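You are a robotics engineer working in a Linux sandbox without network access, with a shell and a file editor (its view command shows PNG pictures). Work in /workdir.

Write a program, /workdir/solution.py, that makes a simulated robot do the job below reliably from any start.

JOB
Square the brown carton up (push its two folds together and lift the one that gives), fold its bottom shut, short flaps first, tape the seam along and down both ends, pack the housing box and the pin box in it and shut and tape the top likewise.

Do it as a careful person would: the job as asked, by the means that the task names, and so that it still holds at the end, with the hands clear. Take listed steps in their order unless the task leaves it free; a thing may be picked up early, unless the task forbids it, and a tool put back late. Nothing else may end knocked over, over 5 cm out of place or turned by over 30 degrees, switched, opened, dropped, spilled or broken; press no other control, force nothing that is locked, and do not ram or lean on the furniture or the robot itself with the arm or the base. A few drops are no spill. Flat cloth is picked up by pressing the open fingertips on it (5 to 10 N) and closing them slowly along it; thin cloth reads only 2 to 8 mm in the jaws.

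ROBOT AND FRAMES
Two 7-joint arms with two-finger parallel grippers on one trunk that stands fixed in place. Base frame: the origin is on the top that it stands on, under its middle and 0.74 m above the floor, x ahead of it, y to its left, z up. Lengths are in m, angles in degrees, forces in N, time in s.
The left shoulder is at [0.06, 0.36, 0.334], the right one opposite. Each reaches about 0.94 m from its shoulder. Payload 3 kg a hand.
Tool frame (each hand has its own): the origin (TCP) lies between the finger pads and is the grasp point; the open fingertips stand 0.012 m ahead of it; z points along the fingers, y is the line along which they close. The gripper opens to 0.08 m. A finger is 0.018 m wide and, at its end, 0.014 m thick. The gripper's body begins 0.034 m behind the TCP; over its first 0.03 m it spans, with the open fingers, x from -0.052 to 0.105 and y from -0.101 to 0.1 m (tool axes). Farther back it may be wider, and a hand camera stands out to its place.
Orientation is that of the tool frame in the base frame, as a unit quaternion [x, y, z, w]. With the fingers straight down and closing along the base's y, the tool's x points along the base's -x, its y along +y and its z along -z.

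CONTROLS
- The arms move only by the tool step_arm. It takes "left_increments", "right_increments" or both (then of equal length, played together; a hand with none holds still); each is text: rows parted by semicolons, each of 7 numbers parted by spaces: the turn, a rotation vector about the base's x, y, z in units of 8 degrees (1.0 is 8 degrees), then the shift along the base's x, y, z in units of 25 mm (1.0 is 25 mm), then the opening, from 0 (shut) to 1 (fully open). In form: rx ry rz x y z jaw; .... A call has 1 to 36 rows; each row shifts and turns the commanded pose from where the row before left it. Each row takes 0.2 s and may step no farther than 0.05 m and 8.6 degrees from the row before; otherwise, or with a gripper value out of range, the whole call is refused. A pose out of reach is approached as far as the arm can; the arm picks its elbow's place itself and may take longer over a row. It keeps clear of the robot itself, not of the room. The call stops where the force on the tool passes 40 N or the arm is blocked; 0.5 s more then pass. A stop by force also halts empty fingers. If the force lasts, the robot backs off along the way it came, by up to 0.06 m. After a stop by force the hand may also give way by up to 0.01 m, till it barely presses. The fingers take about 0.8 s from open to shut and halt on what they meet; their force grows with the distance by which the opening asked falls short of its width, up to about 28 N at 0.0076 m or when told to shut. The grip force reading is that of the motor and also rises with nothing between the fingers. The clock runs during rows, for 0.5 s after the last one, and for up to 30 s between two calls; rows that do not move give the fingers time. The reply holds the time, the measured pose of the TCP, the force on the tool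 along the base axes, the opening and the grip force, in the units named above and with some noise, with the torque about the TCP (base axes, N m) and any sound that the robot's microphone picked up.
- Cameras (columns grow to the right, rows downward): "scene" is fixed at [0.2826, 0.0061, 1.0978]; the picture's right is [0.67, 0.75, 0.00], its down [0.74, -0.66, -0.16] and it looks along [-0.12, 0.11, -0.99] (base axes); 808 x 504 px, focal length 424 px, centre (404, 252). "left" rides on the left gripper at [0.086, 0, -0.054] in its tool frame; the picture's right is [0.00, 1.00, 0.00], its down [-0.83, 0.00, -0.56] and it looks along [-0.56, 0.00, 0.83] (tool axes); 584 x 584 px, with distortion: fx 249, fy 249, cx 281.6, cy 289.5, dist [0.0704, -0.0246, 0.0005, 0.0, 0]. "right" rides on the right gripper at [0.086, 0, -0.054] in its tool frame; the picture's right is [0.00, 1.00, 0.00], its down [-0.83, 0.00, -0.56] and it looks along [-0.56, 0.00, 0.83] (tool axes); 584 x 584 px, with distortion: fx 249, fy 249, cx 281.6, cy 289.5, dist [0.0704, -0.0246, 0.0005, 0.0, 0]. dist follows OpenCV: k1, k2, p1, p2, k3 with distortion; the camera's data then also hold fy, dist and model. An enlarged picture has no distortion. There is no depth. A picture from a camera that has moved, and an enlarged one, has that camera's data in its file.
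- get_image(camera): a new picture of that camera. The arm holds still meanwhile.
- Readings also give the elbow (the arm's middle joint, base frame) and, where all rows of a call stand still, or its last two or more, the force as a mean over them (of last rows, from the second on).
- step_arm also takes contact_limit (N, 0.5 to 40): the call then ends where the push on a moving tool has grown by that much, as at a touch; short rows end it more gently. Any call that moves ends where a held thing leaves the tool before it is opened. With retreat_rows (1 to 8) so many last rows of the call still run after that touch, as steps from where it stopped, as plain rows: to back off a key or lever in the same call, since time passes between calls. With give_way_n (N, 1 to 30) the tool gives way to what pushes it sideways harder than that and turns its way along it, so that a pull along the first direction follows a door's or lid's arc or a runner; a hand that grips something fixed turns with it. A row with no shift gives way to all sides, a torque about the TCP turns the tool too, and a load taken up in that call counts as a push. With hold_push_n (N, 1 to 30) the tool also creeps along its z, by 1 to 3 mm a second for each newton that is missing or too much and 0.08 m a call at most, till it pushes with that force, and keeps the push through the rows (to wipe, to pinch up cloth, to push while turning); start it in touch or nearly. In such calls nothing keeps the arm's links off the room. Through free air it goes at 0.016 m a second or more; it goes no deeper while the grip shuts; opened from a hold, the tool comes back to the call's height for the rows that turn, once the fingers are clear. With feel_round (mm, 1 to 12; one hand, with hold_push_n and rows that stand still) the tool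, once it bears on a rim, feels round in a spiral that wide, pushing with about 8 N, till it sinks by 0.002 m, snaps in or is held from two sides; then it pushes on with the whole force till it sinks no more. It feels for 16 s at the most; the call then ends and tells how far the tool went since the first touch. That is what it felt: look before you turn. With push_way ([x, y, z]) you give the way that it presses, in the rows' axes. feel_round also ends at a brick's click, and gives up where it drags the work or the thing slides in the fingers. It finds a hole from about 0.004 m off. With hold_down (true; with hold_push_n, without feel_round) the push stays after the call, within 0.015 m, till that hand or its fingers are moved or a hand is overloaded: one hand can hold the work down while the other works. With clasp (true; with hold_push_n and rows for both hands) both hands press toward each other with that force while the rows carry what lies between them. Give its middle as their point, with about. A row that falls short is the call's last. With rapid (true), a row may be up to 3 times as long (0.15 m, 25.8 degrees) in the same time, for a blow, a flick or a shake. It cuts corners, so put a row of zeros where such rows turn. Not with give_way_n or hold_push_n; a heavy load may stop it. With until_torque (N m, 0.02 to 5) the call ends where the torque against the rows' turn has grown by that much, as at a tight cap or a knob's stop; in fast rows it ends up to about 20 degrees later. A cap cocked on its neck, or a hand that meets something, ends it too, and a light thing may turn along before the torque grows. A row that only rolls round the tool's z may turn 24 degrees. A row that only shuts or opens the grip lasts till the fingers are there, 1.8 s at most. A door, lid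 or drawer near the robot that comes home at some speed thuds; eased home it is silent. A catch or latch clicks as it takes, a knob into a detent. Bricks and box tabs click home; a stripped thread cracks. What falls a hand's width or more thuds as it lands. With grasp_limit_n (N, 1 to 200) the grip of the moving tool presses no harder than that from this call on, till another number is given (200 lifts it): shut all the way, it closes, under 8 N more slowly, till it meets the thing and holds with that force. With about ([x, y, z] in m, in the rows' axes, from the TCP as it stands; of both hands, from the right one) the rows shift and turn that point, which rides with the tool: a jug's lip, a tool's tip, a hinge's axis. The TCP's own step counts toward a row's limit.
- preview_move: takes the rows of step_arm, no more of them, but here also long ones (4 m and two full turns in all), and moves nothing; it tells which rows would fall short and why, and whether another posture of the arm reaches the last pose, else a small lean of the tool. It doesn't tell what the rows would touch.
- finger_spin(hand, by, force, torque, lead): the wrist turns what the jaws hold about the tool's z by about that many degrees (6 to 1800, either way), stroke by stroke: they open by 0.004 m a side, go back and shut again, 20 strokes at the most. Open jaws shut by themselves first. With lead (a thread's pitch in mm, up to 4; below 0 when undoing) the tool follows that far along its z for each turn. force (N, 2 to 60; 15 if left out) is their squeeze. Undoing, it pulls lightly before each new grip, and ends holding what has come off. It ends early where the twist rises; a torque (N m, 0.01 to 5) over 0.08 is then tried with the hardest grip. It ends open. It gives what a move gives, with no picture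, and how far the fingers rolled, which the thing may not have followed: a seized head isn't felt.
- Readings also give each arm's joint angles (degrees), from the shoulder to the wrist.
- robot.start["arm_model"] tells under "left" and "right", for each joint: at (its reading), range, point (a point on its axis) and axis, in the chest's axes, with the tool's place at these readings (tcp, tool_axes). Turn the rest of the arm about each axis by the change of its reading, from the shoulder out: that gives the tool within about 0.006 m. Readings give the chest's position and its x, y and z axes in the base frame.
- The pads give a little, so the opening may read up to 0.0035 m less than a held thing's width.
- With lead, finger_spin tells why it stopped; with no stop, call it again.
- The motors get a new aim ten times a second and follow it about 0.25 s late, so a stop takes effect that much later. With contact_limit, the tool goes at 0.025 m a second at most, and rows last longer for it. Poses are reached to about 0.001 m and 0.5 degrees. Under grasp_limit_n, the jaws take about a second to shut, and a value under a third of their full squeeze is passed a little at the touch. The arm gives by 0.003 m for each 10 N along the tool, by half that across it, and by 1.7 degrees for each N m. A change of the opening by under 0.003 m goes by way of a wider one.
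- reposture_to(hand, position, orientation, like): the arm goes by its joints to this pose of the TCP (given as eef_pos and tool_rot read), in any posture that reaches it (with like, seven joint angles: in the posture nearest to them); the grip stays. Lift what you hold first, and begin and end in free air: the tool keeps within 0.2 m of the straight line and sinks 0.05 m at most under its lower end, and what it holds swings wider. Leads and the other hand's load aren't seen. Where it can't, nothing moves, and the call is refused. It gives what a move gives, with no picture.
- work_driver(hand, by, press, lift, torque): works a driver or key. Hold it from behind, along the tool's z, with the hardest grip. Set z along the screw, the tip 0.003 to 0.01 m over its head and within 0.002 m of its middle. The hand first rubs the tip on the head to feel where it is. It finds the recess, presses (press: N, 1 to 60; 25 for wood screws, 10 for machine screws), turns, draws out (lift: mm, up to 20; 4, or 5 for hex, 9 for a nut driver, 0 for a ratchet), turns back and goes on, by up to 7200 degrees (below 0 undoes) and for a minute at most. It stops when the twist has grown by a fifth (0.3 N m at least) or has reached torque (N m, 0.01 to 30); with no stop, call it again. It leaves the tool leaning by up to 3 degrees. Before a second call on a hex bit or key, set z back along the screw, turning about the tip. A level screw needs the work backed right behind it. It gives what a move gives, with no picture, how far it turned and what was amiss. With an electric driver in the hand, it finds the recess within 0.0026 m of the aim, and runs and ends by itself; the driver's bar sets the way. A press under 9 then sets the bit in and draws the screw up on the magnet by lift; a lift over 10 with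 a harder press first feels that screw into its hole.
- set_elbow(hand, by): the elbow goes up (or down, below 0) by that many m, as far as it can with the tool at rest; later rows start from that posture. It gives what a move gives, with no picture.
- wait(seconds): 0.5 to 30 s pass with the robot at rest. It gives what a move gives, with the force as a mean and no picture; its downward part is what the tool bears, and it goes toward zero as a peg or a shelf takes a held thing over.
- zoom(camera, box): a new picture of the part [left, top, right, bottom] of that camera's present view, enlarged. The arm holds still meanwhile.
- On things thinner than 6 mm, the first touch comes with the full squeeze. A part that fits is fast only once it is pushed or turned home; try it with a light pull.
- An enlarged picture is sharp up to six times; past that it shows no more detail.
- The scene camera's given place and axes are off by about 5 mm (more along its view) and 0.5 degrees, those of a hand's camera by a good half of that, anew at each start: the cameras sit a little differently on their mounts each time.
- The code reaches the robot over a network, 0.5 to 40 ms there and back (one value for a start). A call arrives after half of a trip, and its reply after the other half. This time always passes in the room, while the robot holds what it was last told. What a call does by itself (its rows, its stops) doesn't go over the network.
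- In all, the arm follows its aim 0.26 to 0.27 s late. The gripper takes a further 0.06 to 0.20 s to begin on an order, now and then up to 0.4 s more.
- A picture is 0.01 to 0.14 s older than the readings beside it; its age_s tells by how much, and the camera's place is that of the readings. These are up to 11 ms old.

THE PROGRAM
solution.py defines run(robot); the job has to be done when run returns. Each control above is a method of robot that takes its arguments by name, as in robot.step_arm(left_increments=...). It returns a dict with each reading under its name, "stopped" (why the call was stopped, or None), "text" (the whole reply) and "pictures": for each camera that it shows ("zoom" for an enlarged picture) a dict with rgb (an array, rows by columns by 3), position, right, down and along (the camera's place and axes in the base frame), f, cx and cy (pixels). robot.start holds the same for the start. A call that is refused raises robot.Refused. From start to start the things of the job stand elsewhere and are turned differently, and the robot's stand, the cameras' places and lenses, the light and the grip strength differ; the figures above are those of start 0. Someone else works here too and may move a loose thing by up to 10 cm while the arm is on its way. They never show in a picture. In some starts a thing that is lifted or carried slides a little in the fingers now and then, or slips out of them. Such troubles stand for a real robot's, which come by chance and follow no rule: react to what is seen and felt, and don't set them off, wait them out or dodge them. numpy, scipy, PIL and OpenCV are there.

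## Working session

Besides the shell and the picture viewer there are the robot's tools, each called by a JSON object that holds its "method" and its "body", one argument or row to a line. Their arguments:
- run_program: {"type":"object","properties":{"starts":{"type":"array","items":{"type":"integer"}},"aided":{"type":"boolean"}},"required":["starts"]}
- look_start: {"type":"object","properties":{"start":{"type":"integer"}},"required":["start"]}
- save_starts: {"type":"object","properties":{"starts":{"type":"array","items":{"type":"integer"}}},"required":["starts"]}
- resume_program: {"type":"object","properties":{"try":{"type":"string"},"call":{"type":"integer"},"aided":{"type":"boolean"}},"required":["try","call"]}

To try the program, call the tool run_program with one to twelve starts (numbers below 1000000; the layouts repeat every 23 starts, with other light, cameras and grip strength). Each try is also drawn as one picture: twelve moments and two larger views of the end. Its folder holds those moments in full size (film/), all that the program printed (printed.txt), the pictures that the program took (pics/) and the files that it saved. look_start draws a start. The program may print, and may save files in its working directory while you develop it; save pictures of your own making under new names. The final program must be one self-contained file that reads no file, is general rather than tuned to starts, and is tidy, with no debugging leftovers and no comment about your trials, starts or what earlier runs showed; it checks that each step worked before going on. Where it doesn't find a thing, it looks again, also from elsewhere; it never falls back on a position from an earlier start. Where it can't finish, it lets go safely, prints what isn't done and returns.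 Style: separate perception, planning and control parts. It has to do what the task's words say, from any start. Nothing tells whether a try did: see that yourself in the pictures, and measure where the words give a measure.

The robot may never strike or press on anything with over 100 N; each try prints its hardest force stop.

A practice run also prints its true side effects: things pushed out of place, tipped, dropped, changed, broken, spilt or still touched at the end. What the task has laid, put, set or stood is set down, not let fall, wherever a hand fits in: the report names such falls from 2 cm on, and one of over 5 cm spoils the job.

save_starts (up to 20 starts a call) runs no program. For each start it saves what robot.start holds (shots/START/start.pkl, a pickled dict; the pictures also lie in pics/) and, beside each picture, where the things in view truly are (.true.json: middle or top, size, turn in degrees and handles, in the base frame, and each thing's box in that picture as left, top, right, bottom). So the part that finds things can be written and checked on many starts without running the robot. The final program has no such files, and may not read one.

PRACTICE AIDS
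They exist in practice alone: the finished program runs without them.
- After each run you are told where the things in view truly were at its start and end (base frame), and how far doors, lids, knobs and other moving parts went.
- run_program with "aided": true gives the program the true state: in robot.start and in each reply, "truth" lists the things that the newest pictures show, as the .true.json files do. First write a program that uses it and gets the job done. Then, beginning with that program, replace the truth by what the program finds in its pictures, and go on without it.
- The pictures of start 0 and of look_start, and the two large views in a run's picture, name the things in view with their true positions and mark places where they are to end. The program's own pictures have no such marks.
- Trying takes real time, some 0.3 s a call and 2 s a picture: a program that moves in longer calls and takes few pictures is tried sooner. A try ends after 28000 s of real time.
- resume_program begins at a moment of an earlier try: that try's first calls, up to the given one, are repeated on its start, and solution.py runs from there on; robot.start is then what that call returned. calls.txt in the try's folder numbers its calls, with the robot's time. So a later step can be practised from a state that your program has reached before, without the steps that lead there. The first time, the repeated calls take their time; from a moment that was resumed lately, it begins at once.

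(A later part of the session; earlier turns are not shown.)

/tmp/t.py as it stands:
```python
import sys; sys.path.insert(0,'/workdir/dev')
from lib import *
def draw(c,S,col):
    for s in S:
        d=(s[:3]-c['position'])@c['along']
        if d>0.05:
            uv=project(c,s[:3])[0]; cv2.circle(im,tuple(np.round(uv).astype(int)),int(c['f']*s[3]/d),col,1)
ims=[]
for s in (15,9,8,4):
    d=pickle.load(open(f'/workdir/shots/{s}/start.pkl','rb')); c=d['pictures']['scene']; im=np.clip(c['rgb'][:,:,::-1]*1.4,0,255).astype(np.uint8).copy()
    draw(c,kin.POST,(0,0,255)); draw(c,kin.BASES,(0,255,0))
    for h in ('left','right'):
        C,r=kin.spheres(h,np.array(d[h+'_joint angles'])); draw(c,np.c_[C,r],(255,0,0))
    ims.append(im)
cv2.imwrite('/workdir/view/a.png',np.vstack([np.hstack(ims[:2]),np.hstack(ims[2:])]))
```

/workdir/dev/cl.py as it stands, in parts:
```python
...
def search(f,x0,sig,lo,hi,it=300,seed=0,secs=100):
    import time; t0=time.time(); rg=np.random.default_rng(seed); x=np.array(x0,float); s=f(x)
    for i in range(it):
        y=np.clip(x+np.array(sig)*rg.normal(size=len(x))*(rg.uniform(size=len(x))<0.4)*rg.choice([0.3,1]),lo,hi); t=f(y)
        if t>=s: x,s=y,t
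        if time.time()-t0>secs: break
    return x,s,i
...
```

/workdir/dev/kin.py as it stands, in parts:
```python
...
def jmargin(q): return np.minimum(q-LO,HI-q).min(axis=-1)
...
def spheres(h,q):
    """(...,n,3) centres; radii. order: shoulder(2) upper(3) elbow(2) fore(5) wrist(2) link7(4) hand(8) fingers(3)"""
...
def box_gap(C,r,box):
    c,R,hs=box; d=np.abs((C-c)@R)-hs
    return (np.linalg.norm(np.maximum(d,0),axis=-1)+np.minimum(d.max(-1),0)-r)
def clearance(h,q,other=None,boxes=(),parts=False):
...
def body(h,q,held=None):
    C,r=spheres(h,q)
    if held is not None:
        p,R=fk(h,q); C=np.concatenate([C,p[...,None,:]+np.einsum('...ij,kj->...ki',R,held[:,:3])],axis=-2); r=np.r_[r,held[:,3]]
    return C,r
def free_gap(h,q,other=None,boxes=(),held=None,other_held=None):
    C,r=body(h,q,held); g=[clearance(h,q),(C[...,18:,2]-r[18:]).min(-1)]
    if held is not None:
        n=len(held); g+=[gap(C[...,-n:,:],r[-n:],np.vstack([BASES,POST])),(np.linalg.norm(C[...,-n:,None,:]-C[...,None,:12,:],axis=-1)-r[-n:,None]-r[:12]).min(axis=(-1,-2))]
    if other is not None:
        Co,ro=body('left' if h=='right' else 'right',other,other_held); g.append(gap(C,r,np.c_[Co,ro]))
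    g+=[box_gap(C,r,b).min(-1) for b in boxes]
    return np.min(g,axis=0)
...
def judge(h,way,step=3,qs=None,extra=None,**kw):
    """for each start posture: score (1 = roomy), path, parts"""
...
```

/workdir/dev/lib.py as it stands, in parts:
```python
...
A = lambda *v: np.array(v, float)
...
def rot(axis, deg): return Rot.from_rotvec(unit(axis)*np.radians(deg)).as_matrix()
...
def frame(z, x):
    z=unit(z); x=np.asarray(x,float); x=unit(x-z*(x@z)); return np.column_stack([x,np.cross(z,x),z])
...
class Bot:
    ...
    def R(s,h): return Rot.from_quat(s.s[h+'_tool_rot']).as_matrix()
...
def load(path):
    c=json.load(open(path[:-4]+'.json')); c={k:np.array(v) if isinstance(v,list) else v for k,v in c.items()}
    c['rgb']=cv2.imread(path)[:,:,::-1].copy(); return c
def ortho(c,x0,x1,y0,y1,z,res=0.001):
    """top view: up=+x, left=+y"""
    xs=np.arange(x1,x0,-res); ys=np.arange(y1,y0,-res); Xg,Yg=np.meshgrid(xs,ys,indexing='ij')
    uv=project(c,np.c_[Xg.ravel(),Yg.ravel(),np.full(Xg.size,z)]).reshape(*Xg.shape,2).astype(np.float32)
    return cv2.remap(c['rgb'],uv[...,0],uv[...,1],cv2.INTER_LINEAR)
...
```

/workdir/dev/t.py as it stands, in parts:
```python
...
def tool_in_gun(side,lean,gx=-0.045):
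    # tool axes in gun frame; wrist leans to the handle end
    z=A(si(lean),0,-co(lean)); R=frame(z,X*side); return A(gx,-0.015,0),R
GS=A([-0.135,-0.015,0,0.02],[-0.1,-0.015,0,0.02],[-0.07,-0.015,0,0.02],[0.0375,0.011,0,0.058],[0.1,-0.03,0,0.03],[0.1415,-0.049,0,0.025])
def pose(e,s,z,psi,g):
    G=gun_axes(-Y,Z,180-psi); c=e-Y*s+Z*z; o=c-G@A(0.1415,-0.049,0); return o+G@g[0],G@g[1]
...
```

View /workdir/view/a.png

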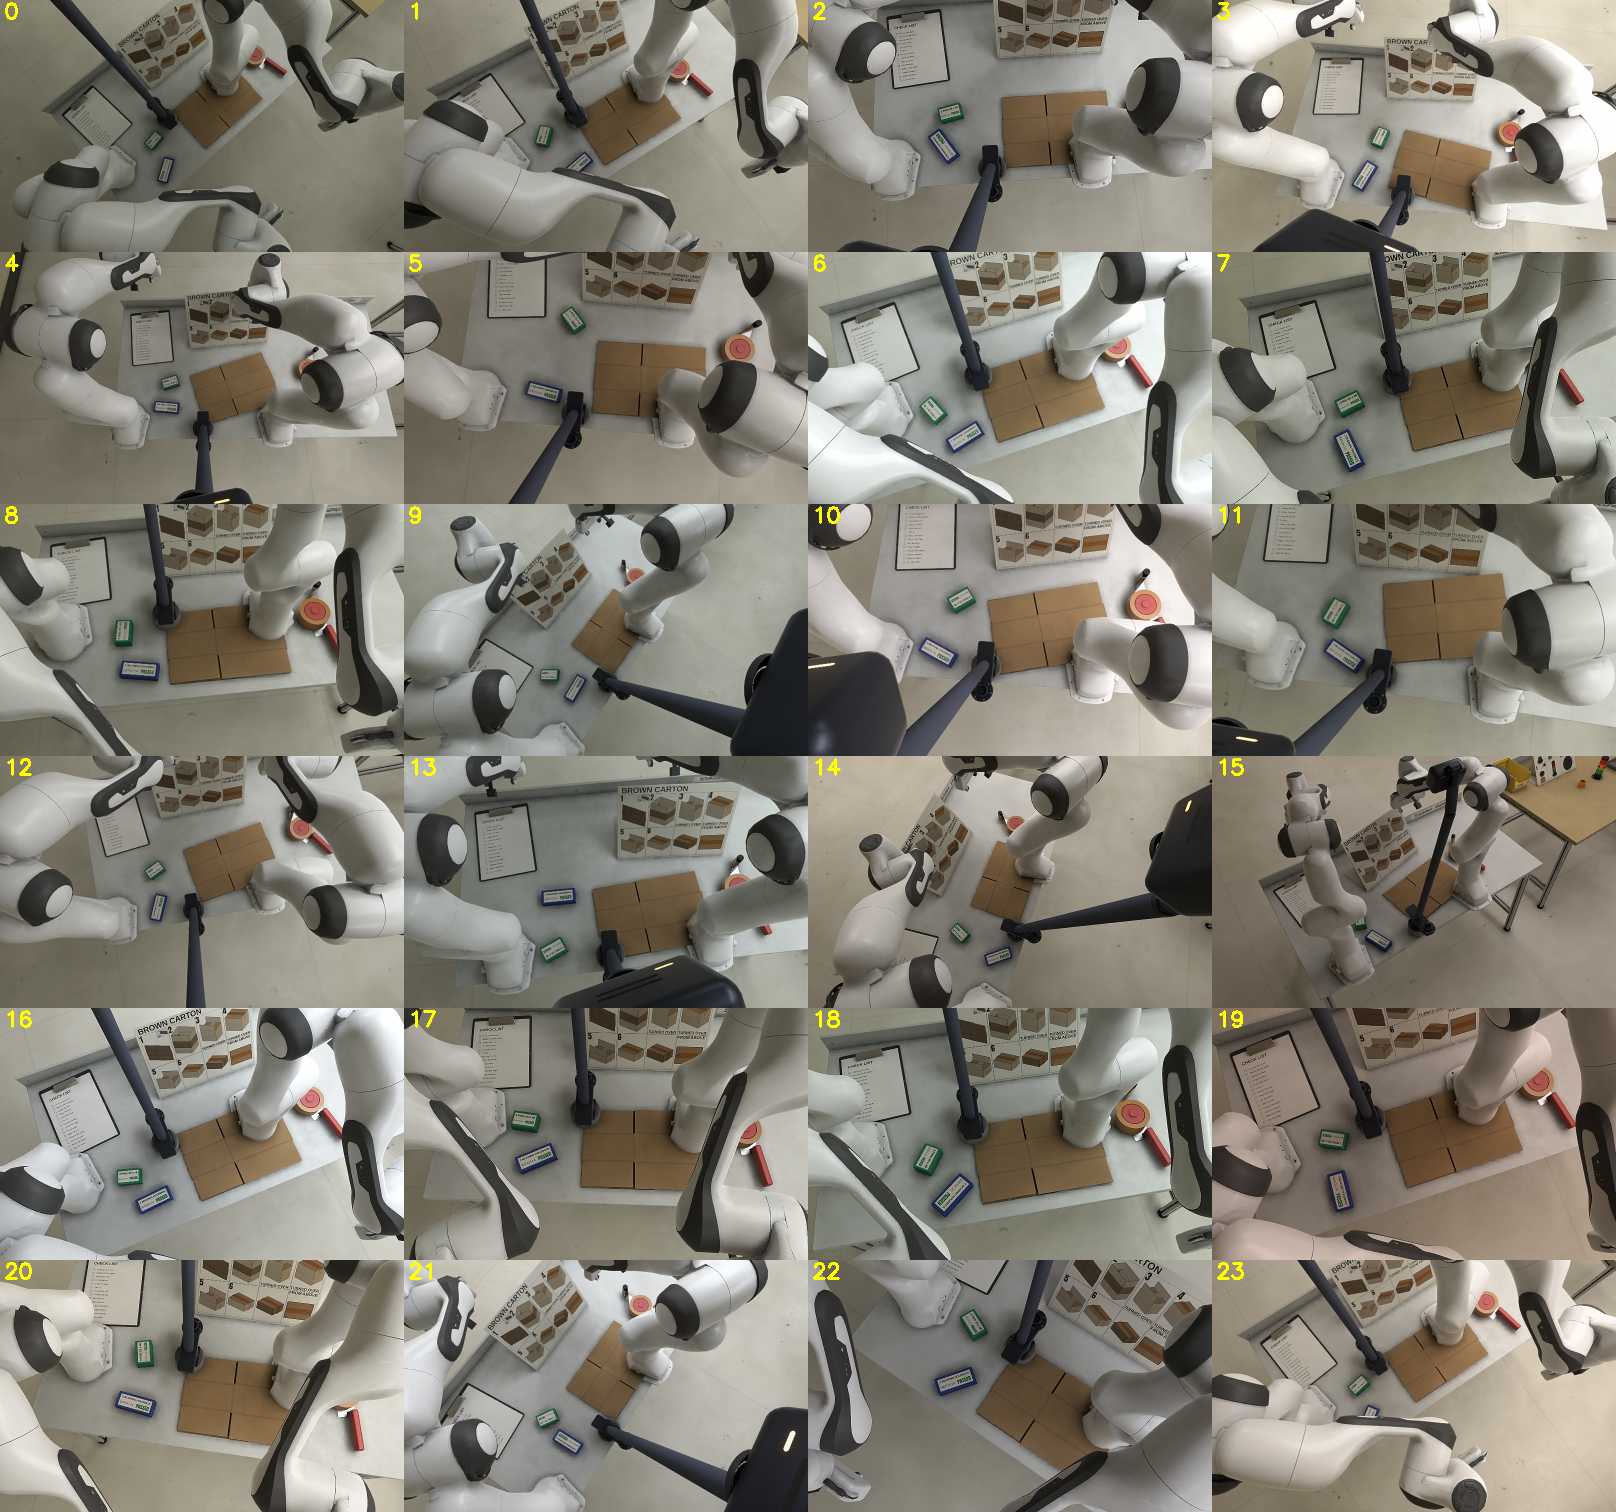

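```bash
cd /workdir/dev && cat > t2.py <<'E'
from t import *
import time
LF={2:(0.529,-0.25,-90),3:(0.559,-0.073,-87),4:(0.537,-0.137,-85),5:(0.523,-0.193,-91),10:(0.498,-0.187,-78),11:(0.471,-0.053,-87),12:(0.566,-0.134,-90),13:(0.453,-0.284,-93),15:(0.49,-0.091,-76)}
def leaf(k):
    x,y,yaw=LF[k]; G=rot(Z,yaw+90); R=G@rot(Y,28)
    foot=A(x,y,0)+G@A(-0.0965,0,0)
    return (foot+R@A(0.015,0,0.15),R,A(0.015,0.21,0.15))
UNION=[leaf(k) for k in (10,11,13,15)]
def tway(c,yaw,zt,g,pn=48,pf=140):
    K=[(-0.035,-0.055,pn),(-0.012,-0.055,pn),(-0.012,0,pn),(0,0.012,58),(0.04,0.012,62),(0.24,0.012,pf-2),(0.26,0,pf),(0.26,-0.055,pf),(0.265,-0.055,125),(0.285,-0.03,122)]
    out=[pose(A(0,0.124,zt),*K[0],g)]
    for a,b in zip(K,K[1:]):
        a,b=np.array(a),np.array(b); n=int(abs(b[2]-a[2])/12)+1; out+=[pose(A(0,0.124,zt),*(a+(b-a)*i/n),g) for i in range(1,n+1)]
    G=rot(Z,yaw); return [(c+G@p,G@R) for p,R in out]
if __name__=='__main__':
  for h in ('right','left'):
   for (side,lean),zt in itertools.product(((-1,0),(-1,10),(1,0),(1,15),(1,30)),(0.191,0.111)):
    g=tool_in_gun(side,lean); held=np.c_[(GS[:,:3]-g[0])@g[1],GS[:,3]]
    ex=lambda S:np.c_[kin.free_gap(h,S,held=held).min(1)/0.03,np.min([kin.box_gap(*kin.spheres(h,S),b).min((1,2)) for b in UNION],0)/0.03]
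    t0=time.time(); o=kin.judge(h,tway(A(0.185,0,0),0,zt,g),step=4,extra=ex)
    print(h,side,lean,zt,kin.say(o),round(time.time()-t0,1))
E
python3 t2.py
```

```text
right -1 0 0.191 0.70 [1.1 1.7 3.  1.4 1.  0.7] [62, 58, -2, 63, 75, 115, 97] -> [43, -9, -25, 148, 23, 127, -14] 0.1
right -1 0 0.111 -0.55 [ 1.1  1.5  2.5  1.4  0.8 -0.6] [49, 69, 23, 59, 54, 105, 97] -> [7, 3, 12, 149, 21, 116, -22] 0.1
right -1 10 0.191 0.70 [0.7 1.6 2.1 1.4 1.2 1.2] [48, 65, 29, 54, 45, 109, 105] -> [5, -16, 10, 150, 25, 125, -17] 0.1
right -1 10 0.111 -0.06 [ 0.7  1.3  1.7  1.3  0.3 -0.1] [44, 77, 41, 49, 30, 104, 105] -> [-30, -7, 47, 153, 25, 113, -24] 0.1
right 1 0 0.191 -0.44 [ 0.   0.8  2.9  1.4 -0.4  0.7] [26, 82, 70, 68, 16, 90, -63] -> [-80, 91, 90, 152, 0, 108, -121] 0.1
right 1 0 0.111 -0.55 [ 0.8  1.5  2.5  1.4 -0.4 -0.6] [32, 84, 59, 61, 21, 93, -71] -> [-76, 71, 81, 152, -4, 105, -144] 0.1
right 1 15 0.191 0.03 [0.  1.7 1.5 1.3 0.7 1.6] [65, 66, -7, 45, 69, 122, -79] -> [51, -25, -37, 153, 22, 116, -182] 0.1
right 1 15 0.111 -0.17 [ 0.8  1.4  1.1  1.  -0.2  0.3] [44, 82, 50, 42, 18, 107, -71] -> [-89, 52, 96, 157, 1, 97, -159] 0.1
right 1 30 0.191 none 0.0
right 1 30 0.111 none 0.0
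left -1 0 0.191 0.42 [0.8 1.6 4.3 1.5 0.4 0.7] [37, 2, -30, 152, 9, 116, -39] -> [59, 37, -2, 87, 71, 117, 83] 0.3
left -1 0 0.111 -0.55 [ 1.1  1.4  3.8  1.4  0.2 -0.6] [59, 24, -46, 150, 16, 107, -55] -> [78, 48, -28, 86, 82, 126, 74] 0.2
left -1 10 0.191 0.13 [0.1 1.  3.5 1.4 0.7 1.2] [-22, -6, 26, 155, 12, 113, -39] -> [24, 48, 50, 85, 37, 99, 96] 0.2
left -1 10 0.111 -0.06 [ 0.9  1.2  3.4  1.4  0.5 -0.1] [50, 13, -43, 154, 16, 100, -47] -> [71, 45, -16, 82, 68, 119, 75] 0.2
left 1 0 0.191 -0.60 [ 0.2  0.5  3.9  1.5 -0.6  0.7] [-94, 94, 77, 151, -15, 122, -135] -> [7, 71, 77, 93, 20, 84, -71] 0.2
left 1 0 0.111 -0.55 [-0.1  1.5  3.8  1.5  0.1 -0.6] [-38, 22, 42, 151, 1, 102, -207] -> [23, 55, 48, 89, 41, 94, -91] 0.2
left 1 15 0.191 -0.04 [ 0.1  1.3  3.2  1.4 -0.   1.6] [52, -14, -52, 157, 8, 108, -207] -> [69, 38, -13, 79, 64, 121, -98] 0.2
left 1 15 0.111 -0.17 [ 0.5  1.4  2.   1.4 -0.2  0.3] [102, -25, -107, 157, -2, 94, -199] -> [86, 51, -40, 79, 77, 128, -108] 0.2
left 1 30 0.191 0.38 [0.5 1.3 1.6 1.3 0.4 3. ] [39, -29, -47, 163, 7, 101, -199] -> [63, 38, -1, 72, 47, 117, -96] 0.2
left 1 30 0.111 0.32 [0.4 1.3 1.9 1.3 0.3 1.5] [-110, 26, 98, 164, -1, 86, -199] -> [-98, -46, 151, 74, 59, 120, -108] 0.2
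```

```bash
cd /workdir/dev && cat > t3.py <<'E'
from t2 import *
import sys
def ev(h,side,x,zt,U):
    lean,xc,yc,yaw,pn=x
    g=tool_in_gun(side,lean); held=np.c_[(GS[:,:3]-g[0])@g[1],GS[:,3]]
    ex=lambda S:np.c_[kin.free_gap(h,S,held=held).min(1)/0.03,np.min([kin.box_gap(*kin.spheres(h,S),b).min((1,2)) for b in U],0)/0.02 if U else np.ones(len(S))*3]
    return kin.judge(h,tway(A(xc,yc,0),yaw,zt,g,pn),step=3,extra=ex)
if __name__=='__main__':
  for h,side,zt,U in (('right',-1,0.111,UNION),('right',1,0.111,UNION),('left',-1,0.111,[]),('left',-1,0.191,[])):
    def f(x):
        o=ev(h,side,x,zt,U); return o[0][0] if o else -9
    x,s,i=search(f,[5,0.18,0,0,50],[5,0.01,0.03,6,2],[0,0.155,-0.1,-25,44],[10 if side<0 else 30,0.205,0.1,25,51],it=400,secs=50)
    print(h,side,zt,x.round(3),i,kin.say(ev(h,side,x,zt,U)),flush=True)
E
python3 t3.py
```

```text
right -1 0.111 [ 7.005  0.173  0.004 -2.451 51.   ] 399 0.82 [0.8 1.5 2.6 1.4 0.9 0.8] [53, 66, 16, 59, 55, 106, 93] -> [19, -6, -2, 156, 25, 111, -20]
right 1 0.111 [11.119  0.186  0.016  0.    48.407] 399 -0.01 [ 0.6  1.5  0.1  0.5 -0.  -0. ] [50, 88, 50, 29, 22, 111, -69] -> [-82, 41, 94, 155, 8, 98, -167]
left -1 0.111 [10.     0.205 -0.006 -3.339 51.   ] 192 1.02 [1.1 1.6 2.8 1.4 1.  3. ] [67, 23, -56, 146, 19, 107, -51] -> [81, 53, -35, 74, 79, 131, 74]
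left -1 0.191 [  3.914   0.202   0.1   -18.166  48.604] 178 1.48 [1.5 1.5 5.2 1.5 2.  3. ] [43, 16, -39, 134, -11, 118, -57] -> [72, 27, -14, 100, 55, 129, 69]
```

```bash
cd /workdir/dev && cat > t4.py <<'E'
from t3 import *
def holder(c,zt,y,lean,cam,tx=0,dx=0,yw=0):
    R=rot(-Y,tx)@rot(-X,lean)@rot(Z,yw)@frame(-Z,Y*cam)
    return A(c[0]+dx,y,zt)-R[:,2]*0.012+Z*0.003,R
def pair(h,xc,zt,lean=7,pn=50,U=()):
    o=[r for r in ev(h,-1,(lean,xc,0,0,pn),zt,U) if r[0]>0.2]
    g=tool_in_gun(-1,lean); held=np.c_[(GS[:,:3]-g[0])@g[1],GS[:,3]]; k=OTHER[h]
    print(h,xc,zt,len(o),'gun starts',[round(r[0],2) for r in o[:8]])
    out={}
    for name,ys in (('start',(-0.09,-0.06,-0.03,0)),('end',(0.09,0.06,0.03,0,-0.03))):
        segs=[]
        for r in o:
            P=r[1]; p,R=kin.fk(h,P); roller=p+R@((A(0.1415,-0.049,0)-g[0])@g[1])
            m=roller[:,1]>0.124-0.025 if name=='start' else roller[:,1]<-0.11
            C,rr=kin.body(h,P[m][::4],held); segs.append((C.reshape(-1,3),np.tile(rr,len(C))))
        res=[]
        for y,ln,cam in itertools.product(ys,(-30,-15,0,15,30),(1,-1)):
            qs=kin.ik(k,*holder((xc,0),zt,y,ln,cam),kin.Q7[::3],8)
            if not len(qs): continue
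            own=np.minimum(kin.clearance(k,qs,boxes=U)/0.03,kin.jmargin(qs)/15); C,rr=kin.spheres(k,qs)
            G=np.array([np.minimum(np.minimum(kin.gap(C,rr,np.c_[s[0],s[1]])/0.04,own),r[0]*1.5) for s,r in zip(segs,o)])
            i,j=np.unravel_index(G.argmax(),G.shape); res.append((round(G[i,j],2),y,ln,cam,o[i][1][0].round().astype(int).tolist(),qs[j].round().astype(int).tolist()))
        for r in sorted(res)[::-1][:3]: print('  ',name,r)
if __name__=='__main__':
    pair('right',0.185,0.191,U=UNION); pair('right',0.173,0.111,U=UNION); pair('left',0.195,0.191); pair('left',0.195,0.111)
E
python3 t4.py
```

```text
right 0.185 0.191 2 gun starts [0.99, 0.67]
   start (np.float64(0.68), -0.09, 30, 1, [40, 66, 42, 61, 37, 102, 105], [22, -10, 60, 152, 79, 12, -81])
   start (np.float64(0.68), -0.09, 30, -1, [40, 66, 42, 61, 37, 102, 105], [22, -10, 60, 152, 79, 12, 99])
   start (np.float64(0.53), 0, 15, -1, [52, 60, 17, 59, 56, 110, 99], [11, -45, 67, 162, 71, 48, 111])
   end (np.float64(1.49), 0.06, -15, 1, [52, 60, 17, 59, 56, 110, 99], [-34, 66, 106, 152, -58, 90, 27])
   end (np.float64(1.2), 0.09, -15, 1, [52, 60, 17, 59, 56, 110, 99], [-39, 71, 108, 156, -59, 93, 27])
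   end (np.float64(1.2), 0.09, -15, -1, [52, 60, 17, 59, 56, 110, 99], [-39, 71, 108, 156, -59, 93, -153])
right 0.173 0.111 2 gun starts [0.29, 0.29]
   start (np.float64(0.44), 0, 15, -1, [44, 71, 36, 59, 38, 101, 99], [1, -15, 84, 162, 75, 16, 105])
   start (np.float64(0.44), -0.03, 30, -1, [44, 71, 36, 59, 38, 101, 99], [-8, -32, 94, 158, 116, 32, 75])
   start (np.float64(0.44), -0.09, 30, 1, [44, 71, 36, 59, 38, 101, 99], [11, 28, 71, 155, 50, -24, -69])
   end (np.float64(0.44), 0.09, 30, 1, [44, 71, 36, 59, 38, 101, 99], [-64, 17, 127, 165, 154, 2, -183])
   end (np.float64(0.44), 0.09, 30, -1, [44, 71, 36, 59, 38, 101, 99], [-64, 17, 127, 165, 154, 2, -3])
   end (np.float64(0.44), 0.09, 15, 1, [44, 71, 36, 59, 38, 101, 99], [-31, 12, 102, 155, 155, -14, -177])
left 0.195 0.191 1 gun starts [0.59]
   start (np.float64(0.89), 0, 0, -1, [43, -3, -38, 152, 10, 114, -33], [-143, 19, -145, 157, 17, 40, -33])
   start (np.float64(0.89), 0, -15, 1, [43, -3, -38, 152, 10, 114, -33], [-45, 67, 102, 160, -78, 59, -153])
   start (np.float64(0.89), 0, -15, -1, [43, -3, -38, 152, 10, 114, -33], [-45, 67, 102, 160, -78, 59, 27])
   end (np.float64(0.07), 0.09, -30, -1, [43, -3, -38, 152, 10, 114, -33], [-52, 9, 131, 157, 44, -1, -57])
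   end (np.float64(0.01), 0.06, -30, 1, [43, -3, -38, 152, 10, 114, -33], [63, -10, 18, 158, 74, 8, 99])
   end (np.float64(0.01), 0.06, -30, -1, [43, -3, -38, 152, 10, 114, -33], [63, -10, 18, 158, 74, 8, -81])
left 0.195 0.111 6 gun starts [0.92, 0.87, 0.54, 0.35, 0.34, 0.34]
   start (np.float64(1.37), 0, -30, 1, [47, 15, -39, 151, 15, 103, -45], [-24, 25, 71, 152, -136, 2, -93])
   start (np.float64(1.37), 0, -30, -1, [47, 15, -39, 151, 15, 103, -45], [-10, 9, 83, 152, 139, 2, -159])
   start (np.float64(1.37), -0.06, 15, -1, [47, 15, -39, 151, 15, 103, -45], [-31, 62, 91, 153, -68, 79, 27])
   end (np.float64(0.81), 0.03, -15, 1, [-19, 12, 23, 152, 8, 100, -33], [-18, -17, 99, 156, 72, 19, 105])
   end (np.float64(0.7), 0.09, -30, 1, [-19, 12, 23, 152, 8, 100, -33], [8, 29, 72, 154, 52, -22, 105])
   end (np.float64(0.7), 0.09, -30, -1, [-19, 12, 23, 152, 8, 100, -33], [8, 29, 72, 154, 52, -22, -75])
```

```bash
cd /workdir/dev && cat > t5.py <<'E'
from t4 import *
def spread(qs,d=8):
    out=[]
    for q in qs:
        if not out or np.abs(np.array(out)-q).max(1).min()>d: out.append(q)
    return np.array(out)
def ev2(h,x,zt,U):
    lean,xc,yc,yaw,pn=x
    g=tool_in_gun(-1,lean); held=np.c_[(GS[:,:3]-g[0])@g[1],GS[:,3]]
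    ex=lambda S:np.c_[kin.free_gap(h,S,held=held).min(1)/0.03,np.min([kin.box_gap(*kin.spheres(h,S),b).min((1,2)) for b in U],0)/0.02 if U else np.ones(len(S))*3]
    w=tway(A(xc,yc,0),yaw,zt,g,pn); qs=kin.ik(h,*w[0],np.arange(-207,118,0.25),2); qs=spread(qs[kin.clearance(h,qs)>0],7)
    return kin.judge(h,w,qs=qs,extra=ex),g,held
def pair(h,xc,zt,lean=7,pn=50,U=(),yc=0):
    o,g,held=ev2(h,(lean,xc,yc,0,pn),zt,U); o=[r for r in o if r[0]>0.3][:14]; k=OTHER[h]
    print(h,xc,yc,zt,lean,len(o),'gun starts',[round(r[0],2) for r in o[:8]])
    if not o: return
    for name,C_ in (('start',list(itertools.product((-0.09,-0.06,-0.03,0),(-30,-15,0,15,30),(1,-1),[0],[0],[0]))),('end',list(itertools.product((0.08,0.04,0,-0.04),(-20,0,20),(1,),(0,15,30),(-0.05,),(0,90,180,270))))):
        segs=[]
        for r in o:
            P=r[1]; p,R=kin.fk(h,P); roller=p+R@((A(0.1415,-0.049,0)-g[0])@g[1])-Y*yc
            m=roller[:,1]>0.124-0.025 if name=='start' else roller[:,1]<-0.11
            C,rr=kin.body(h,P[m][::6],held); segs.append(np.c_[C.reshape(-1,3),np.tile(rr,len(C))])
        res=[]
        for y,ln,cam,tx,dx,yw in C_:
            qs=kin.ik(k,*holder((xc,0),zt,y+yc,ln,cam,tx,dx,yw),kin.Q7[::3],12)
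            if not len(qs): continue
            own=np.minimum(kin.clearance(k,qs,boxes=U)/0.03,kin.jmargin(qs)/15); qs,own=qs[own>0.3],own[own>0.3]
            if not len(qs): continue
            C,rr=kin.spheres(k,qs)
            G=np.array([np.minimum(np.minimum(kin.gap(C,rr,s)/0.04,own),r[0]*1.5) for s,r in zip(segs,o)])
            i,j=np.unravel_index(G.argmax(),G.shape); res.append((float(round(G[i,j],2)),y,ln,cam,tx,yw,o[i][1][0].round().astype(int).tolist(),qs[j].round().astype(int).tolist()))
        for r in sorted(res)[::-1][:3]: print('  ',name,r,flush=True)
if __name__=='__main__':
    pair('right',0.185,0.191,U=UNION); pair('right',0.173,0.111,U=UNION); pair('left',0.195,0.191); pair('left',0.195,0.111); pair('left',0.195,0.191,yc=0.05)
E
time python3 t5.py
```

```text
right 0.185 0 0.191 7 8 gun starts [1.06, 1.03, 0.96, 0.95, 0.86, 0.75, 0.59, 0.56]
   start (0.76, -0.09, 30, 1, 0, 0, [39, 67, 44, 61, 36, 102, 106], [22, -10, 60, 152, 79, 12, -81])
   start (0.76, -0.09, 30, -1, 0, 0, [39, 67, 44, 61, 36, 102, 106], [22, -10, 60, 152, 79, 12, 99])
   start (0.21, -0.03, 15, 1, 0, 0, [46, 62, 29, 60, 47, 106, 102], [22, -26, 57, 159, 53, 31, -57])
   end (1.4, 0.08, -20, 1, 0, 270, [59, 59, 5, 59, 65, 114, 97], [-26, 77, 106, 153, -58, 101, -51])
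   end (1.4, 0.08, -20, 1, 0, 180, [59, 59, 5, 59, 65, 114, 97], [-26, 77, 106, 153, -58, 101, -141])
   end (1.4, 0.08, -20, 1, 0, 0, [59, 59, 5, 59, 65, 114, 97], [-26, 77, 106, 153, -58, 101, 39])
right 0.173 0 0.111 7 0 gun starts []
left 0.195 0 0.191 7 8 gun starts [0.66, 0.59, 0.59, 0.49, 0.38, 0.38, 0.38, 0.37]
   start (0.98, 0, 0, -1, 0, 0, [34, -3, -29, 152, 10, 114, -33], [-143, 19, -145, 157, 17, 40, -33])
   start (0.98, 0, -30, 1, 0, 0, [34, -3, -29, 152, 10, 114, -33], [-90, 7, 138, 152, -125, -18, -93])
   start (0.98, 0, -30, -1, 0, 0, [34, -3, -29, 152, 10, 114, -33], [-45, 21, 118, 148, 148, -16, -171])
   end (0.82, 0.08, 0, 1, 30, 270, [24, -3, -19, 152, 11, 114, -34], [-16, 14, 105, 144, -56, 56, -51])
   end (0.82, 0.08, 0, 1, 30, 180, [24, -3, -19, 152, 11, 114, -34], [-16, 14, 105, 144, -56, 56, 39])
   end (0.82, 0.08, 0, 1, 30, 0, [24, -3, -19, 152, 11, 114, -34], [-16, 14, 105, 144, -56, 56, -141])
left 0.195 0 0.111 7 14 gun starts [1.02, 0.98, 0.93, 0.87, 0.85, 0.8, 0.73, 0.66]
   start (1.53, -0.09, 30, -1, 0, 0, [41, 14, -33, 151, 14, 103, -44], [-24, 35, 88, 150, -45, 72, 15])
   start (1.45, 0, -30, 1, 0, 0, [41, 14, -33, 151, 14, 103, -44], [-10, 9, 83, 152, 139, 2, 21])
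   start (1.45, 0, -30, -1, 0, 0, [41, 14, -33, 151, 14, 103, -44], [-10, 9, 83, 152, 139, 2, -159])
   end (1.14, 0.08, 0, 1, 15, 270, [10, 11, -4, 152, 11, 101, -38], [36, 9, 44, 146, -43, 32, -63])
   end (0.99, 0.04, 20, 1, 15, 270, [-6, 12, 11, 152, 10, 101, -35], [19, 21, 64, 139, -41, 61, -63])
   end (0.93, 0.08, 20, 1, 15, 270, [-6, 12, 11, 152, 10, 101, -35], [44, 18, 40, 132, -32, 59, -69])
left 0.195 0.05 0.191 7 8 gun starts [0.76, 0.76, 0.7, 0.62, 0.57, 0.45, 0.4, 0.34]
   start (1.14, 0, 0, -1, 0, 0, [13, -3, -15, 152, 2, 115, -38], [-64, 11, 135, 149, -13, 40, -9])
   start (1.14, 0, -15, 1, 0, 0, [13, -3, -15, 152, 2, 115, -38], [-49, 26, 112, 156, -42, 26, -171])
   start (1.14, 0, -15, -1, 0, 0, [13, -3, -15, 152, 2, 115, -38], [-49, 26, 112, 156, -42, 26, 9])
   end (1.12, 0.04, 0, 1, 30, 270, [13, -3, -15, 152, 2, 115, -38], [-4, 30, 95, 140, -67, 69, -45])
   end (1.12, 0.04, 0, 1, 30, 180, [13, -3, -15, 152, 2, 115, -38], [-4, 30, 95, 140, -67, 69, 45])
   end (1.12, 0.04, 0, 1, 30, 0, [13, -3, -15, 152, 2, 115, -38], [-4, 30, 95, 140, -67, 69, -135])
real	0m10.037s
user	0m9.556s
sys	0m0.563s
```

```bash
cd /workdir/dev && cat > t6.py <<'E'
from t5 import *
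for xc,yc,lean,pn in itertools.product((0.165,0.175),(-0.03,0,0.03),(4,8),(46,50,51)):
    o,_,_=ev2('right',(lean,xc,yc,0,pn),0.111,UNION); print(xc,yc,lean,pn,kin.say(o))
E
time python3 t6.py
```

```text
0.165 -0.03 4 46 0.34 [0.9 1.1 3.3 1.4 0.5 0.3] [44, 65, 30, 70, 46, 99, 96] -> [-4, -4, 19, 155, 18, 114, -25]
0.165 -0.03 4 50 0.34 [0.9 1.2 3.5 1.5 0.6 0.3] [43, 62, 29, 74, 47, 99, 92] -> [-1, -4, 16, 155, 18, 114, -24]
0.165 -0.03 4 51 0.34 [0.9 1.3 3.6 1.5 0.7 0.3] [44, 60, 27, 74, 48, 100, 90] -> [2, -4, 13, 155, 18, 114, -24]
0.165 -0.03 8 46 0.66 [0.8 1.2 3.1 1.4 0.7 0.7] [55, 62, 12, 66, 56, 107, 93] -> [23, -7, -10, 157, 18, 112, -22]
0.165 -0.03 8 50 0.66 [0.8 1.3 3.4 1.5 0.8 0.7] [52, 59, 17, 70, 52, 104, 89] -> [17, -7, -4, 157, 19, 112, -22]
0.165 -0.03 8 51 0.66 [0.8 1.3 3.5 1.5 0.8 0.7] [51, 59, 17, 72, 52, 104, 88] -> [17, -7, -4, 157, 19, 112, -22]
0.165 0 4 46 0.27 [0.9 1.  2.4 1.4 0.3 0.4] [63, 68, 0, 56, 70, 113, 96] -> [42, -3, -23, 154, 23, 113, -20]
0.165 0 4 50 0.40 [0.9 1.1 2.8 1.4 0.4 0.4] [52, 66, 20, 62, 54, 104, 94] -> [14, -3, 5, 154, 23, 113, -21]
0.165 0 4 51 0.41 [0.9 1.1 2.9 1.4 0.4 0.4] [64, 63, -2, 62, 71, 113, 89] -> [44, -3, -25, 154, 23, 113, -20]
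0.165 0 8 46 0.27 [0.9 1.  2.1 1.4 0.3 0.7] [57, 70, 13, 52, 56, 109, 99] -> [24, -6, -6, 156, 24, 111, -20]
0.165 0 8 50 0.40 [0.9 1.1 2.5 1.4 0.4 0.7] [50, 67, 25, 59, 47, 104, 96] -> [7, -6, 11, 156, 24, 112, -21]
0.165 0 8 51 0.44 [0.9 1.1 2.6 1.4 0.4 0.7] [46, 68, 32, 61, 41, 101, 96] -> [-4, -6, 22, 156, 24, 112, -22]
0.165 0.03 4 46 -0.26 [ 0.6  1.   0.7  1.2 -0.3  0.5] [56, 82, 24, 36, 51, 109, 107] -> [11, -1, 13, 152, 28, 113, -19]
0.165 0.03 4 50 -0.13 [ 1.   1.   1.6  1.3 -0.1  0.5] [61, 73, 6, 45, 67, 112, 98] -> [37, -1, -13, 152, 28, 112, -19]
0.165 0.03 4 51 -0.10 [ 0.6  0.9  1.7  1.3 -0.1  0.5] [-104, -75, 152, 47, 97, 123, 95] -> [-86, 4, 109, 153, 26, 111, -16]
0.165 0.03 8 46 none
0.165 0.03 8 50 -0.13 [ 0.7  1.   1.1  1.  -0.1  0.8] [49, 80, 40, 41, 34, 105, 105] -> [-21, -6, 44, 154, 30, 112, -21]
0.165 0.03 8 51 -0.10 [ 0.9  1.1  1.3  1.2 -0.1  0.8] [52, 77, 29, 43, 44, 106, 101] -> [3, -5, 20, 154, 29, 111, -19]
0.175 -0.03 4 46 -0.10 [ 1.   1.   3.1  1.4  0.2 -0.1] [39, 69, 38, 68, 38, 97, 100] -> [-23, -3, 37, 154, 18, 115, -25]
0.175 -0.03 4 50 -0.10 [ 1.   1.1  3.4  1.5  0.5 -0.1] [39, 65, 36, 72, 41, 98, 94] -> [-16, -3, 30, 154, 18, 115, -25]
0.175 -0.03 4 51 -0.10 [ 1.   1.1  3.4  1.5  0.5 -0.1] [38, 64, 35, 73, 41, 97, 93] -> [-15, -3, 29, 154, 18, 115, -25]
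0.175 -0.03 8 46 0.22 [0.9 1.2 3.  1.4 0.3 0.2] [63, 63, -2, 63, 66, 114, 91] -> [41, -7, -29, 155, 17, 111, -20]
0.175 -0.03 8 50 0.22 [0.9 1.  3.2 1.4 0.3 0.2] [38, 66, 38, 70, 35, 98, 96] -> [-20, -7, 34, 155, 19, 114, -26]
0.175 -0.03 8 51 0.22 [0.9 1.  3.2 1.4 0.3 0.2] [37, 66, 39, 71, 35, 97, 95] -> [-21, -7, 35, 155, 20, 114, -26]
0.175 0 4 46 -0.03 [ 0.8  1.2  2.2  1.4  0.2 -0. ] [44, 75, 38, 56, 38, 101, 104] -> [-23, -2, 42, 152, 23, 114, -22]
0.175 0 4 50 -0.03 [ 1.   1.3  2.6  1.4  0.5 -0. ] [43, 70, 35, 61, 41, 100, 98] -> [-13, -2, 32, 152, 23, 114, -22]
0.175 0 4 51 -0.03 [ 1.   1.3  2.7  1.4  0.5 -0. ] [43, 70, 35, 62, 42, 100, 97] -> [-13, -2, 31, 152, 23, 114, -22]
0.175 0 8 46 0.29 [0.9 1.2 1.8 1.3 0.5 0.3] [66, 72, -8, 48, 74, 118, 97] -> [53, -6, -36, 154, 22, 110, -18]
0.175 0 8 50 0.29 [0.9 1.  2.4 1.4 0.3 0.3] [70, 67, -15, 55, 78, 119, 90] -> [61, -7, -45, 154, 22, 110, -17]
0.175 0 8 51 0.29 [0.9 1.1 2.5 1.4 0.3 0.3] [70, 66, -15, 56, 77, 119, 89] -> [61, -7, -44, 154, 22, 110, -17]
0.175 0.03 4 46 none
0.175 0.03 4 50 0.04 [0.7 1.3 1.3 1.1 0.1 0. ] [47, 80, 41, 44, 36, 103, 105] -> [-28, 0, 50, 151, 27, 113, -19]
0.175 0.03 4 51 0.04 [0.8 1.3 1.4 1.2 0.2 0. ] [47, 79, 39, 46, 38, 103, 103] -> [-21, 0, 43, 151, 27, 113, -19]
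0.175 0.03 8 46 none
0.175 0.03 8 50 0.14 [0.8 1.3 0.3 0.9 0.1 0.4] [65, 81, -5, 30, 76, 118, 102] -> [53, -4, -32, 153, 27, 110, -17]
0.175 0.03 8 51 0.17 [0.9 1.3 0.9 1.2 0.2 0.4] [55, 78, 24, 38, 49, 110, 102] -> [12, -3, 10, 152, 28, 111, -19]
real	0m9.194s
user	0m8.529s
sys	0m0.713s
```

```bash
cd /workdir/dev && cat > t7.py <<'E'
from t5 import *
def both(h,x,zt,U,verbose=False):
    lean,xc,yc,yaw,pn,hy,hl,hw=x; k=OTHER[h]
    o,g,held=ev2(h,x[:5],zt,U)
    if not o: return -9
    o=o[:8]; G=rot(Z,yaw); c=A(xc,yc,0); segs=[]
    for r in o:
        P=r[1]; p,R=kin.fk(h,P); roller=(p+R@((A(0.1415,-0.049,0)-g[0])@g[1])-c)@G
        C,rr=kin.body(h,P[roller[:,1]>0.124-0.025][::6],held); segs.append(np.c_[C.reshape(-1,3),np.tile(rr,len(C))])
    best=(-9,)
    for cam in (1,-1):
        p,R=holder((0,0),zt,hy,hl,cam,0,0,hw); qs=kin.ik(k,c+G@p,G@R,kin.Q7[::2],10)
        if not len(qs): continue
        own=np.minimum(kin.clearance(k,qs,boxes=U)/0.03,kin.jmargin(qs)/15); C,rr=kin.spheres(k,qs)
        S=np.array([np.minimum(np.minimum(kin.gap(C,rr,s)/0.04,own),r[0]) for s,r in zip(segs,o)])
        i,j=np.unravel_index(S.argmax(),S.shape)
        if S[i,j]>best[0]: best=(S[i,j],cam,o[i][2].round(1),o[i][1][0].round().astype(int).tolist(),qs[j].round().astype(int).tolist(),round(own[j],2),round(kin.gap(C[j],rr,segs[i]),3))
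    if verbose: print(best)
    return best[0]
if __name__=='__main__':
  zt=float(sys.argv[1])
  for seed in (0,1):
    f=lambda x:both('right',x,zt,UNION)
    x,s,i=search(f,[10,0.175,-0.03,-3,48,-0.08,30,0],[4,0.008,0.02,4,2,0.02,8,12],[0,0.155,-0.1,-20,44,-0.095,-30,-25],[15,0.205,0.1,20,48,0.02,45,25],it=1000,secs=110,seed=seed)
    print(zt,x.round(3),i); both('right',x,zt,UNION,True)
E
(python3 t7.py 0.111 > /tmp/a.txt &  python3 t7.py 0.191 > /tmp/b.txt; wait; cat /tmp/a.txt /tmp/b.txt)
```

```text
0.111 [ 8.44   0.175 -0.021 -2.356 46.086 -0.079 32.242 17.103] 269
(np.float64(0.7582506396596675), 1, array([0.8, 1.3, 2.7, 1.4, 0.8, 0.8]), [49, 66, 22, 62, 48, 104, 97], [21, 20, 52, 159, 7, -22, -15], np.float64(0.76), np.float64(0.031))
0.111 [10.38   0.176 -0.008 -2.09  47.35  -0.067 30.478 25.   ] 282
(np.float64(0.7804173657166658), 1, array([0.8, 1.5, 2.2, 1.4, 0.8, 0.8]), [49, 69, 25, 56, 45, 105, 99], [9, 21, 65, 162, 20, -21, -19], np.float64(0.8), np.float64(0.034))
0.191 [ 2.71   0.188 -0.042 -0.529 48.    -0.073 31.462 25.   ] 247
(np.float64(1.0515419735799163), 1, array([1.1, 1.5, 3.8, 1.5, 1.1, 1.1]), [40, 54, 29, 76, 51, 103, 97], [4, -7, 79, 148, 81, 10, -59], np.float64(1.73), np.float64(0.043))
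0.191 [  4.728   0.18   -0.045   1.511  48.     -0.058  30.399 -16.461] 270
(np.float64(1.0808111728172123), -1, array([1.1, 1.6, 3.8, 1.5, 1.2, 1.2]), [44, 53, 26, 76, 51, 105, 96], [18, -8, 66, 151, 78, 9, 85], np.float64(1.55), np.float64(0.044))
```

```bash
cd /workdir
ls runs/034_start0/pics | head -30 | tr '\n' ' '; python3 - <<'E'
import sys; sys.path.insert(0,'dev')
from lib import *
ims=[]
for s in (0,1,8,18,2,3,4,5,10,11,12,13,15,9):
    c=load(f'shots/{s}/pics/000_scene.png'); o=ortho(c,-0.3,0.7,-0.9,0.9,0,0.0036)[:,:,::-1].copy()
    g=np.percentile(o,98); o=np.clip(o*(235/max(g,120)),0,255).astype(np.uint8)
    px=lambda x,y:(int((0.9-y)/0.0036),int((0.7-x)/0.0036))
    sg=-1 if s in(0,1,8,18) else 1
    for y in (0.295,0.385): cv2.rectangle(o,px(0.277,sg*y+0.028),px(0.153,sg*y-0.028),(255,0,255),1)
    cv2.rectangle(o,px(0.335,0.2+0.045*-sg),px(0.065,-0.2-0.045*sg),(0,255,255),1)
    cv2.putText(o,str(s),(4,18),0,0.7,(0,255,255),2); ims.append(o)
ims.append(ims[0]*0)
cv2.imwrite('view/a.png',np.vstack([np.hstack(ims[i:i+3]) for i in range(0,15,3)]))
E
```

```text
277_left.json 277_left.png 281_left.json 281_left.png 285_left.json 285_left.png 295_right.json 295_right.png 300_right.json 300_right.png 306_right.json 306_right.png 308_right.json 308_right.png 310_right.json 310_right.png 312_right.json 312_right.png 314_right.json 314_right.png 316_right.json 316_right.png 318_right.json 318_right.png 319_right.json 319_right.png 323_right.json 323_right.png 329_right.json 329_right.png 
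```

View /workdir/view/a.png

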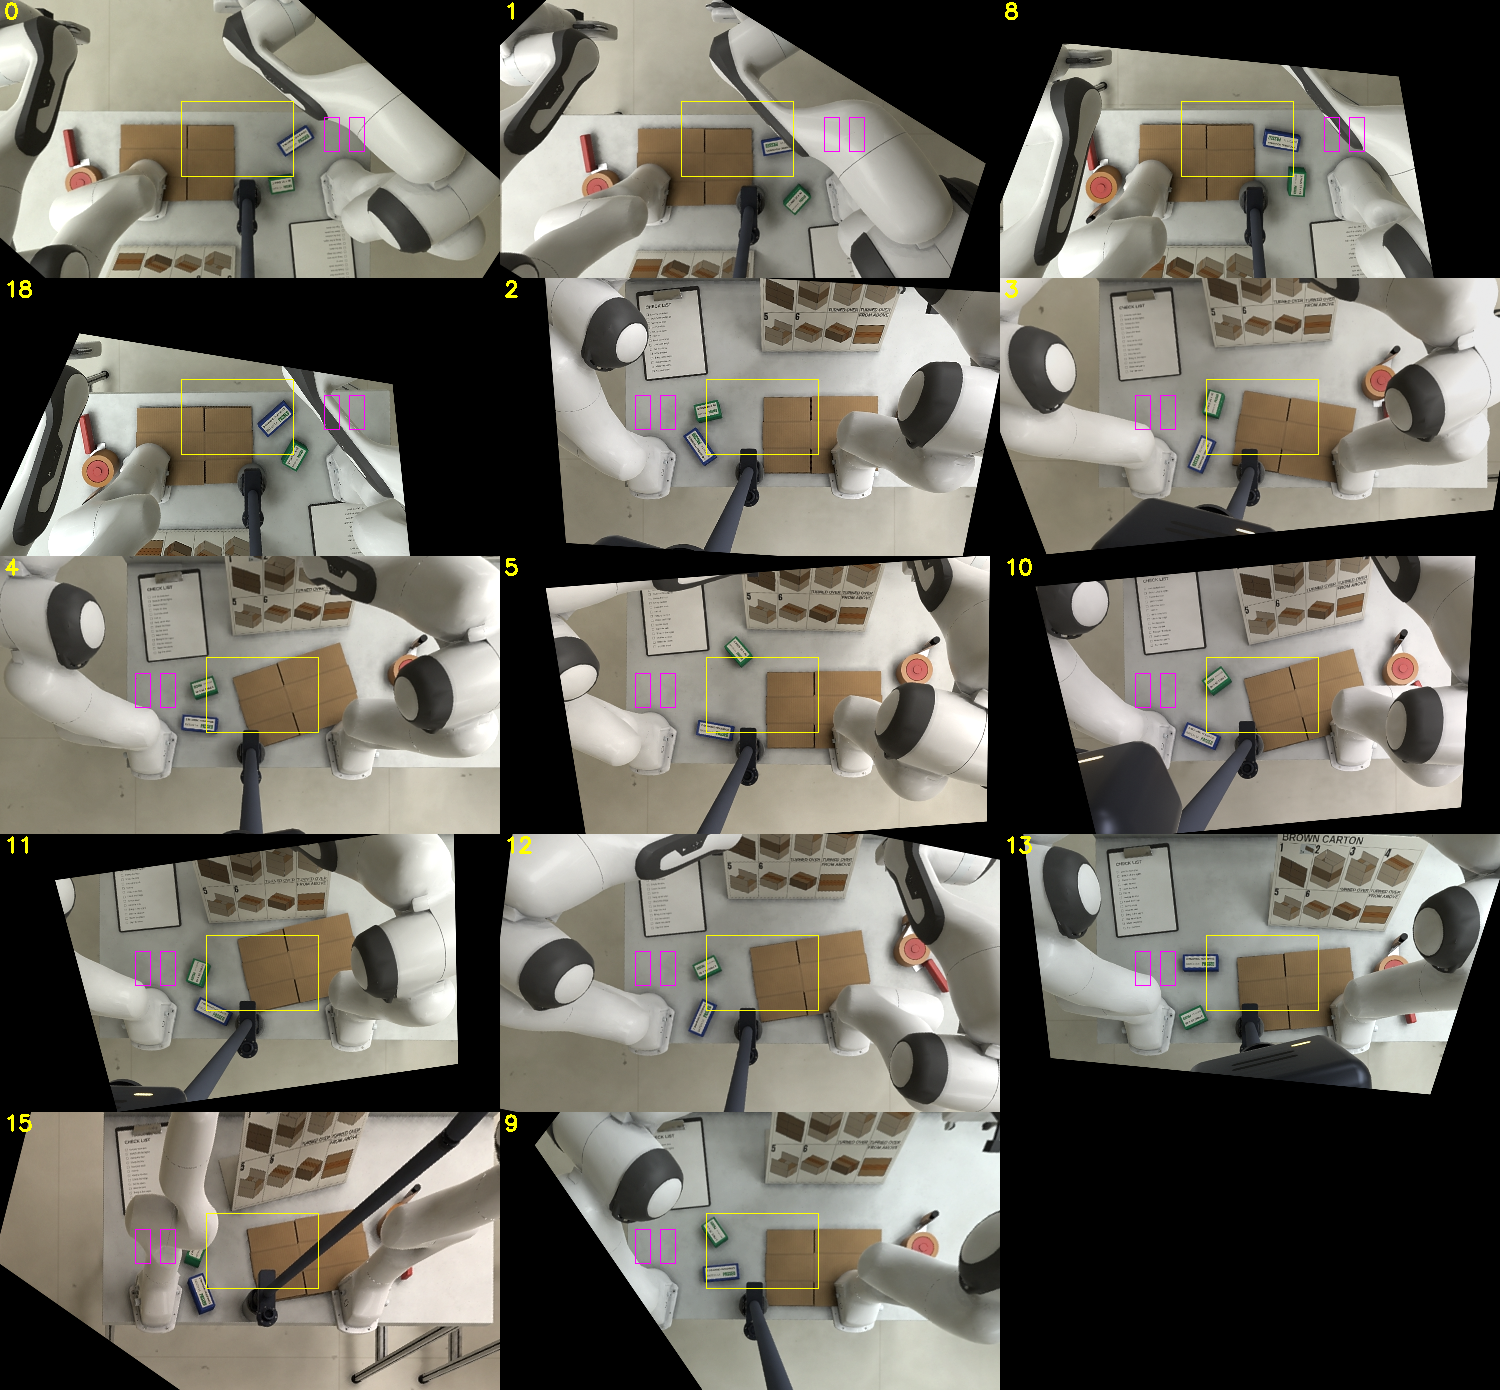

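```bash
cd /workdir && python3 dev/sheet.py 34 285,300,306,319,323,329 -c 3 -h 440
```

```text
/workdir/runs/034_start0 6
```

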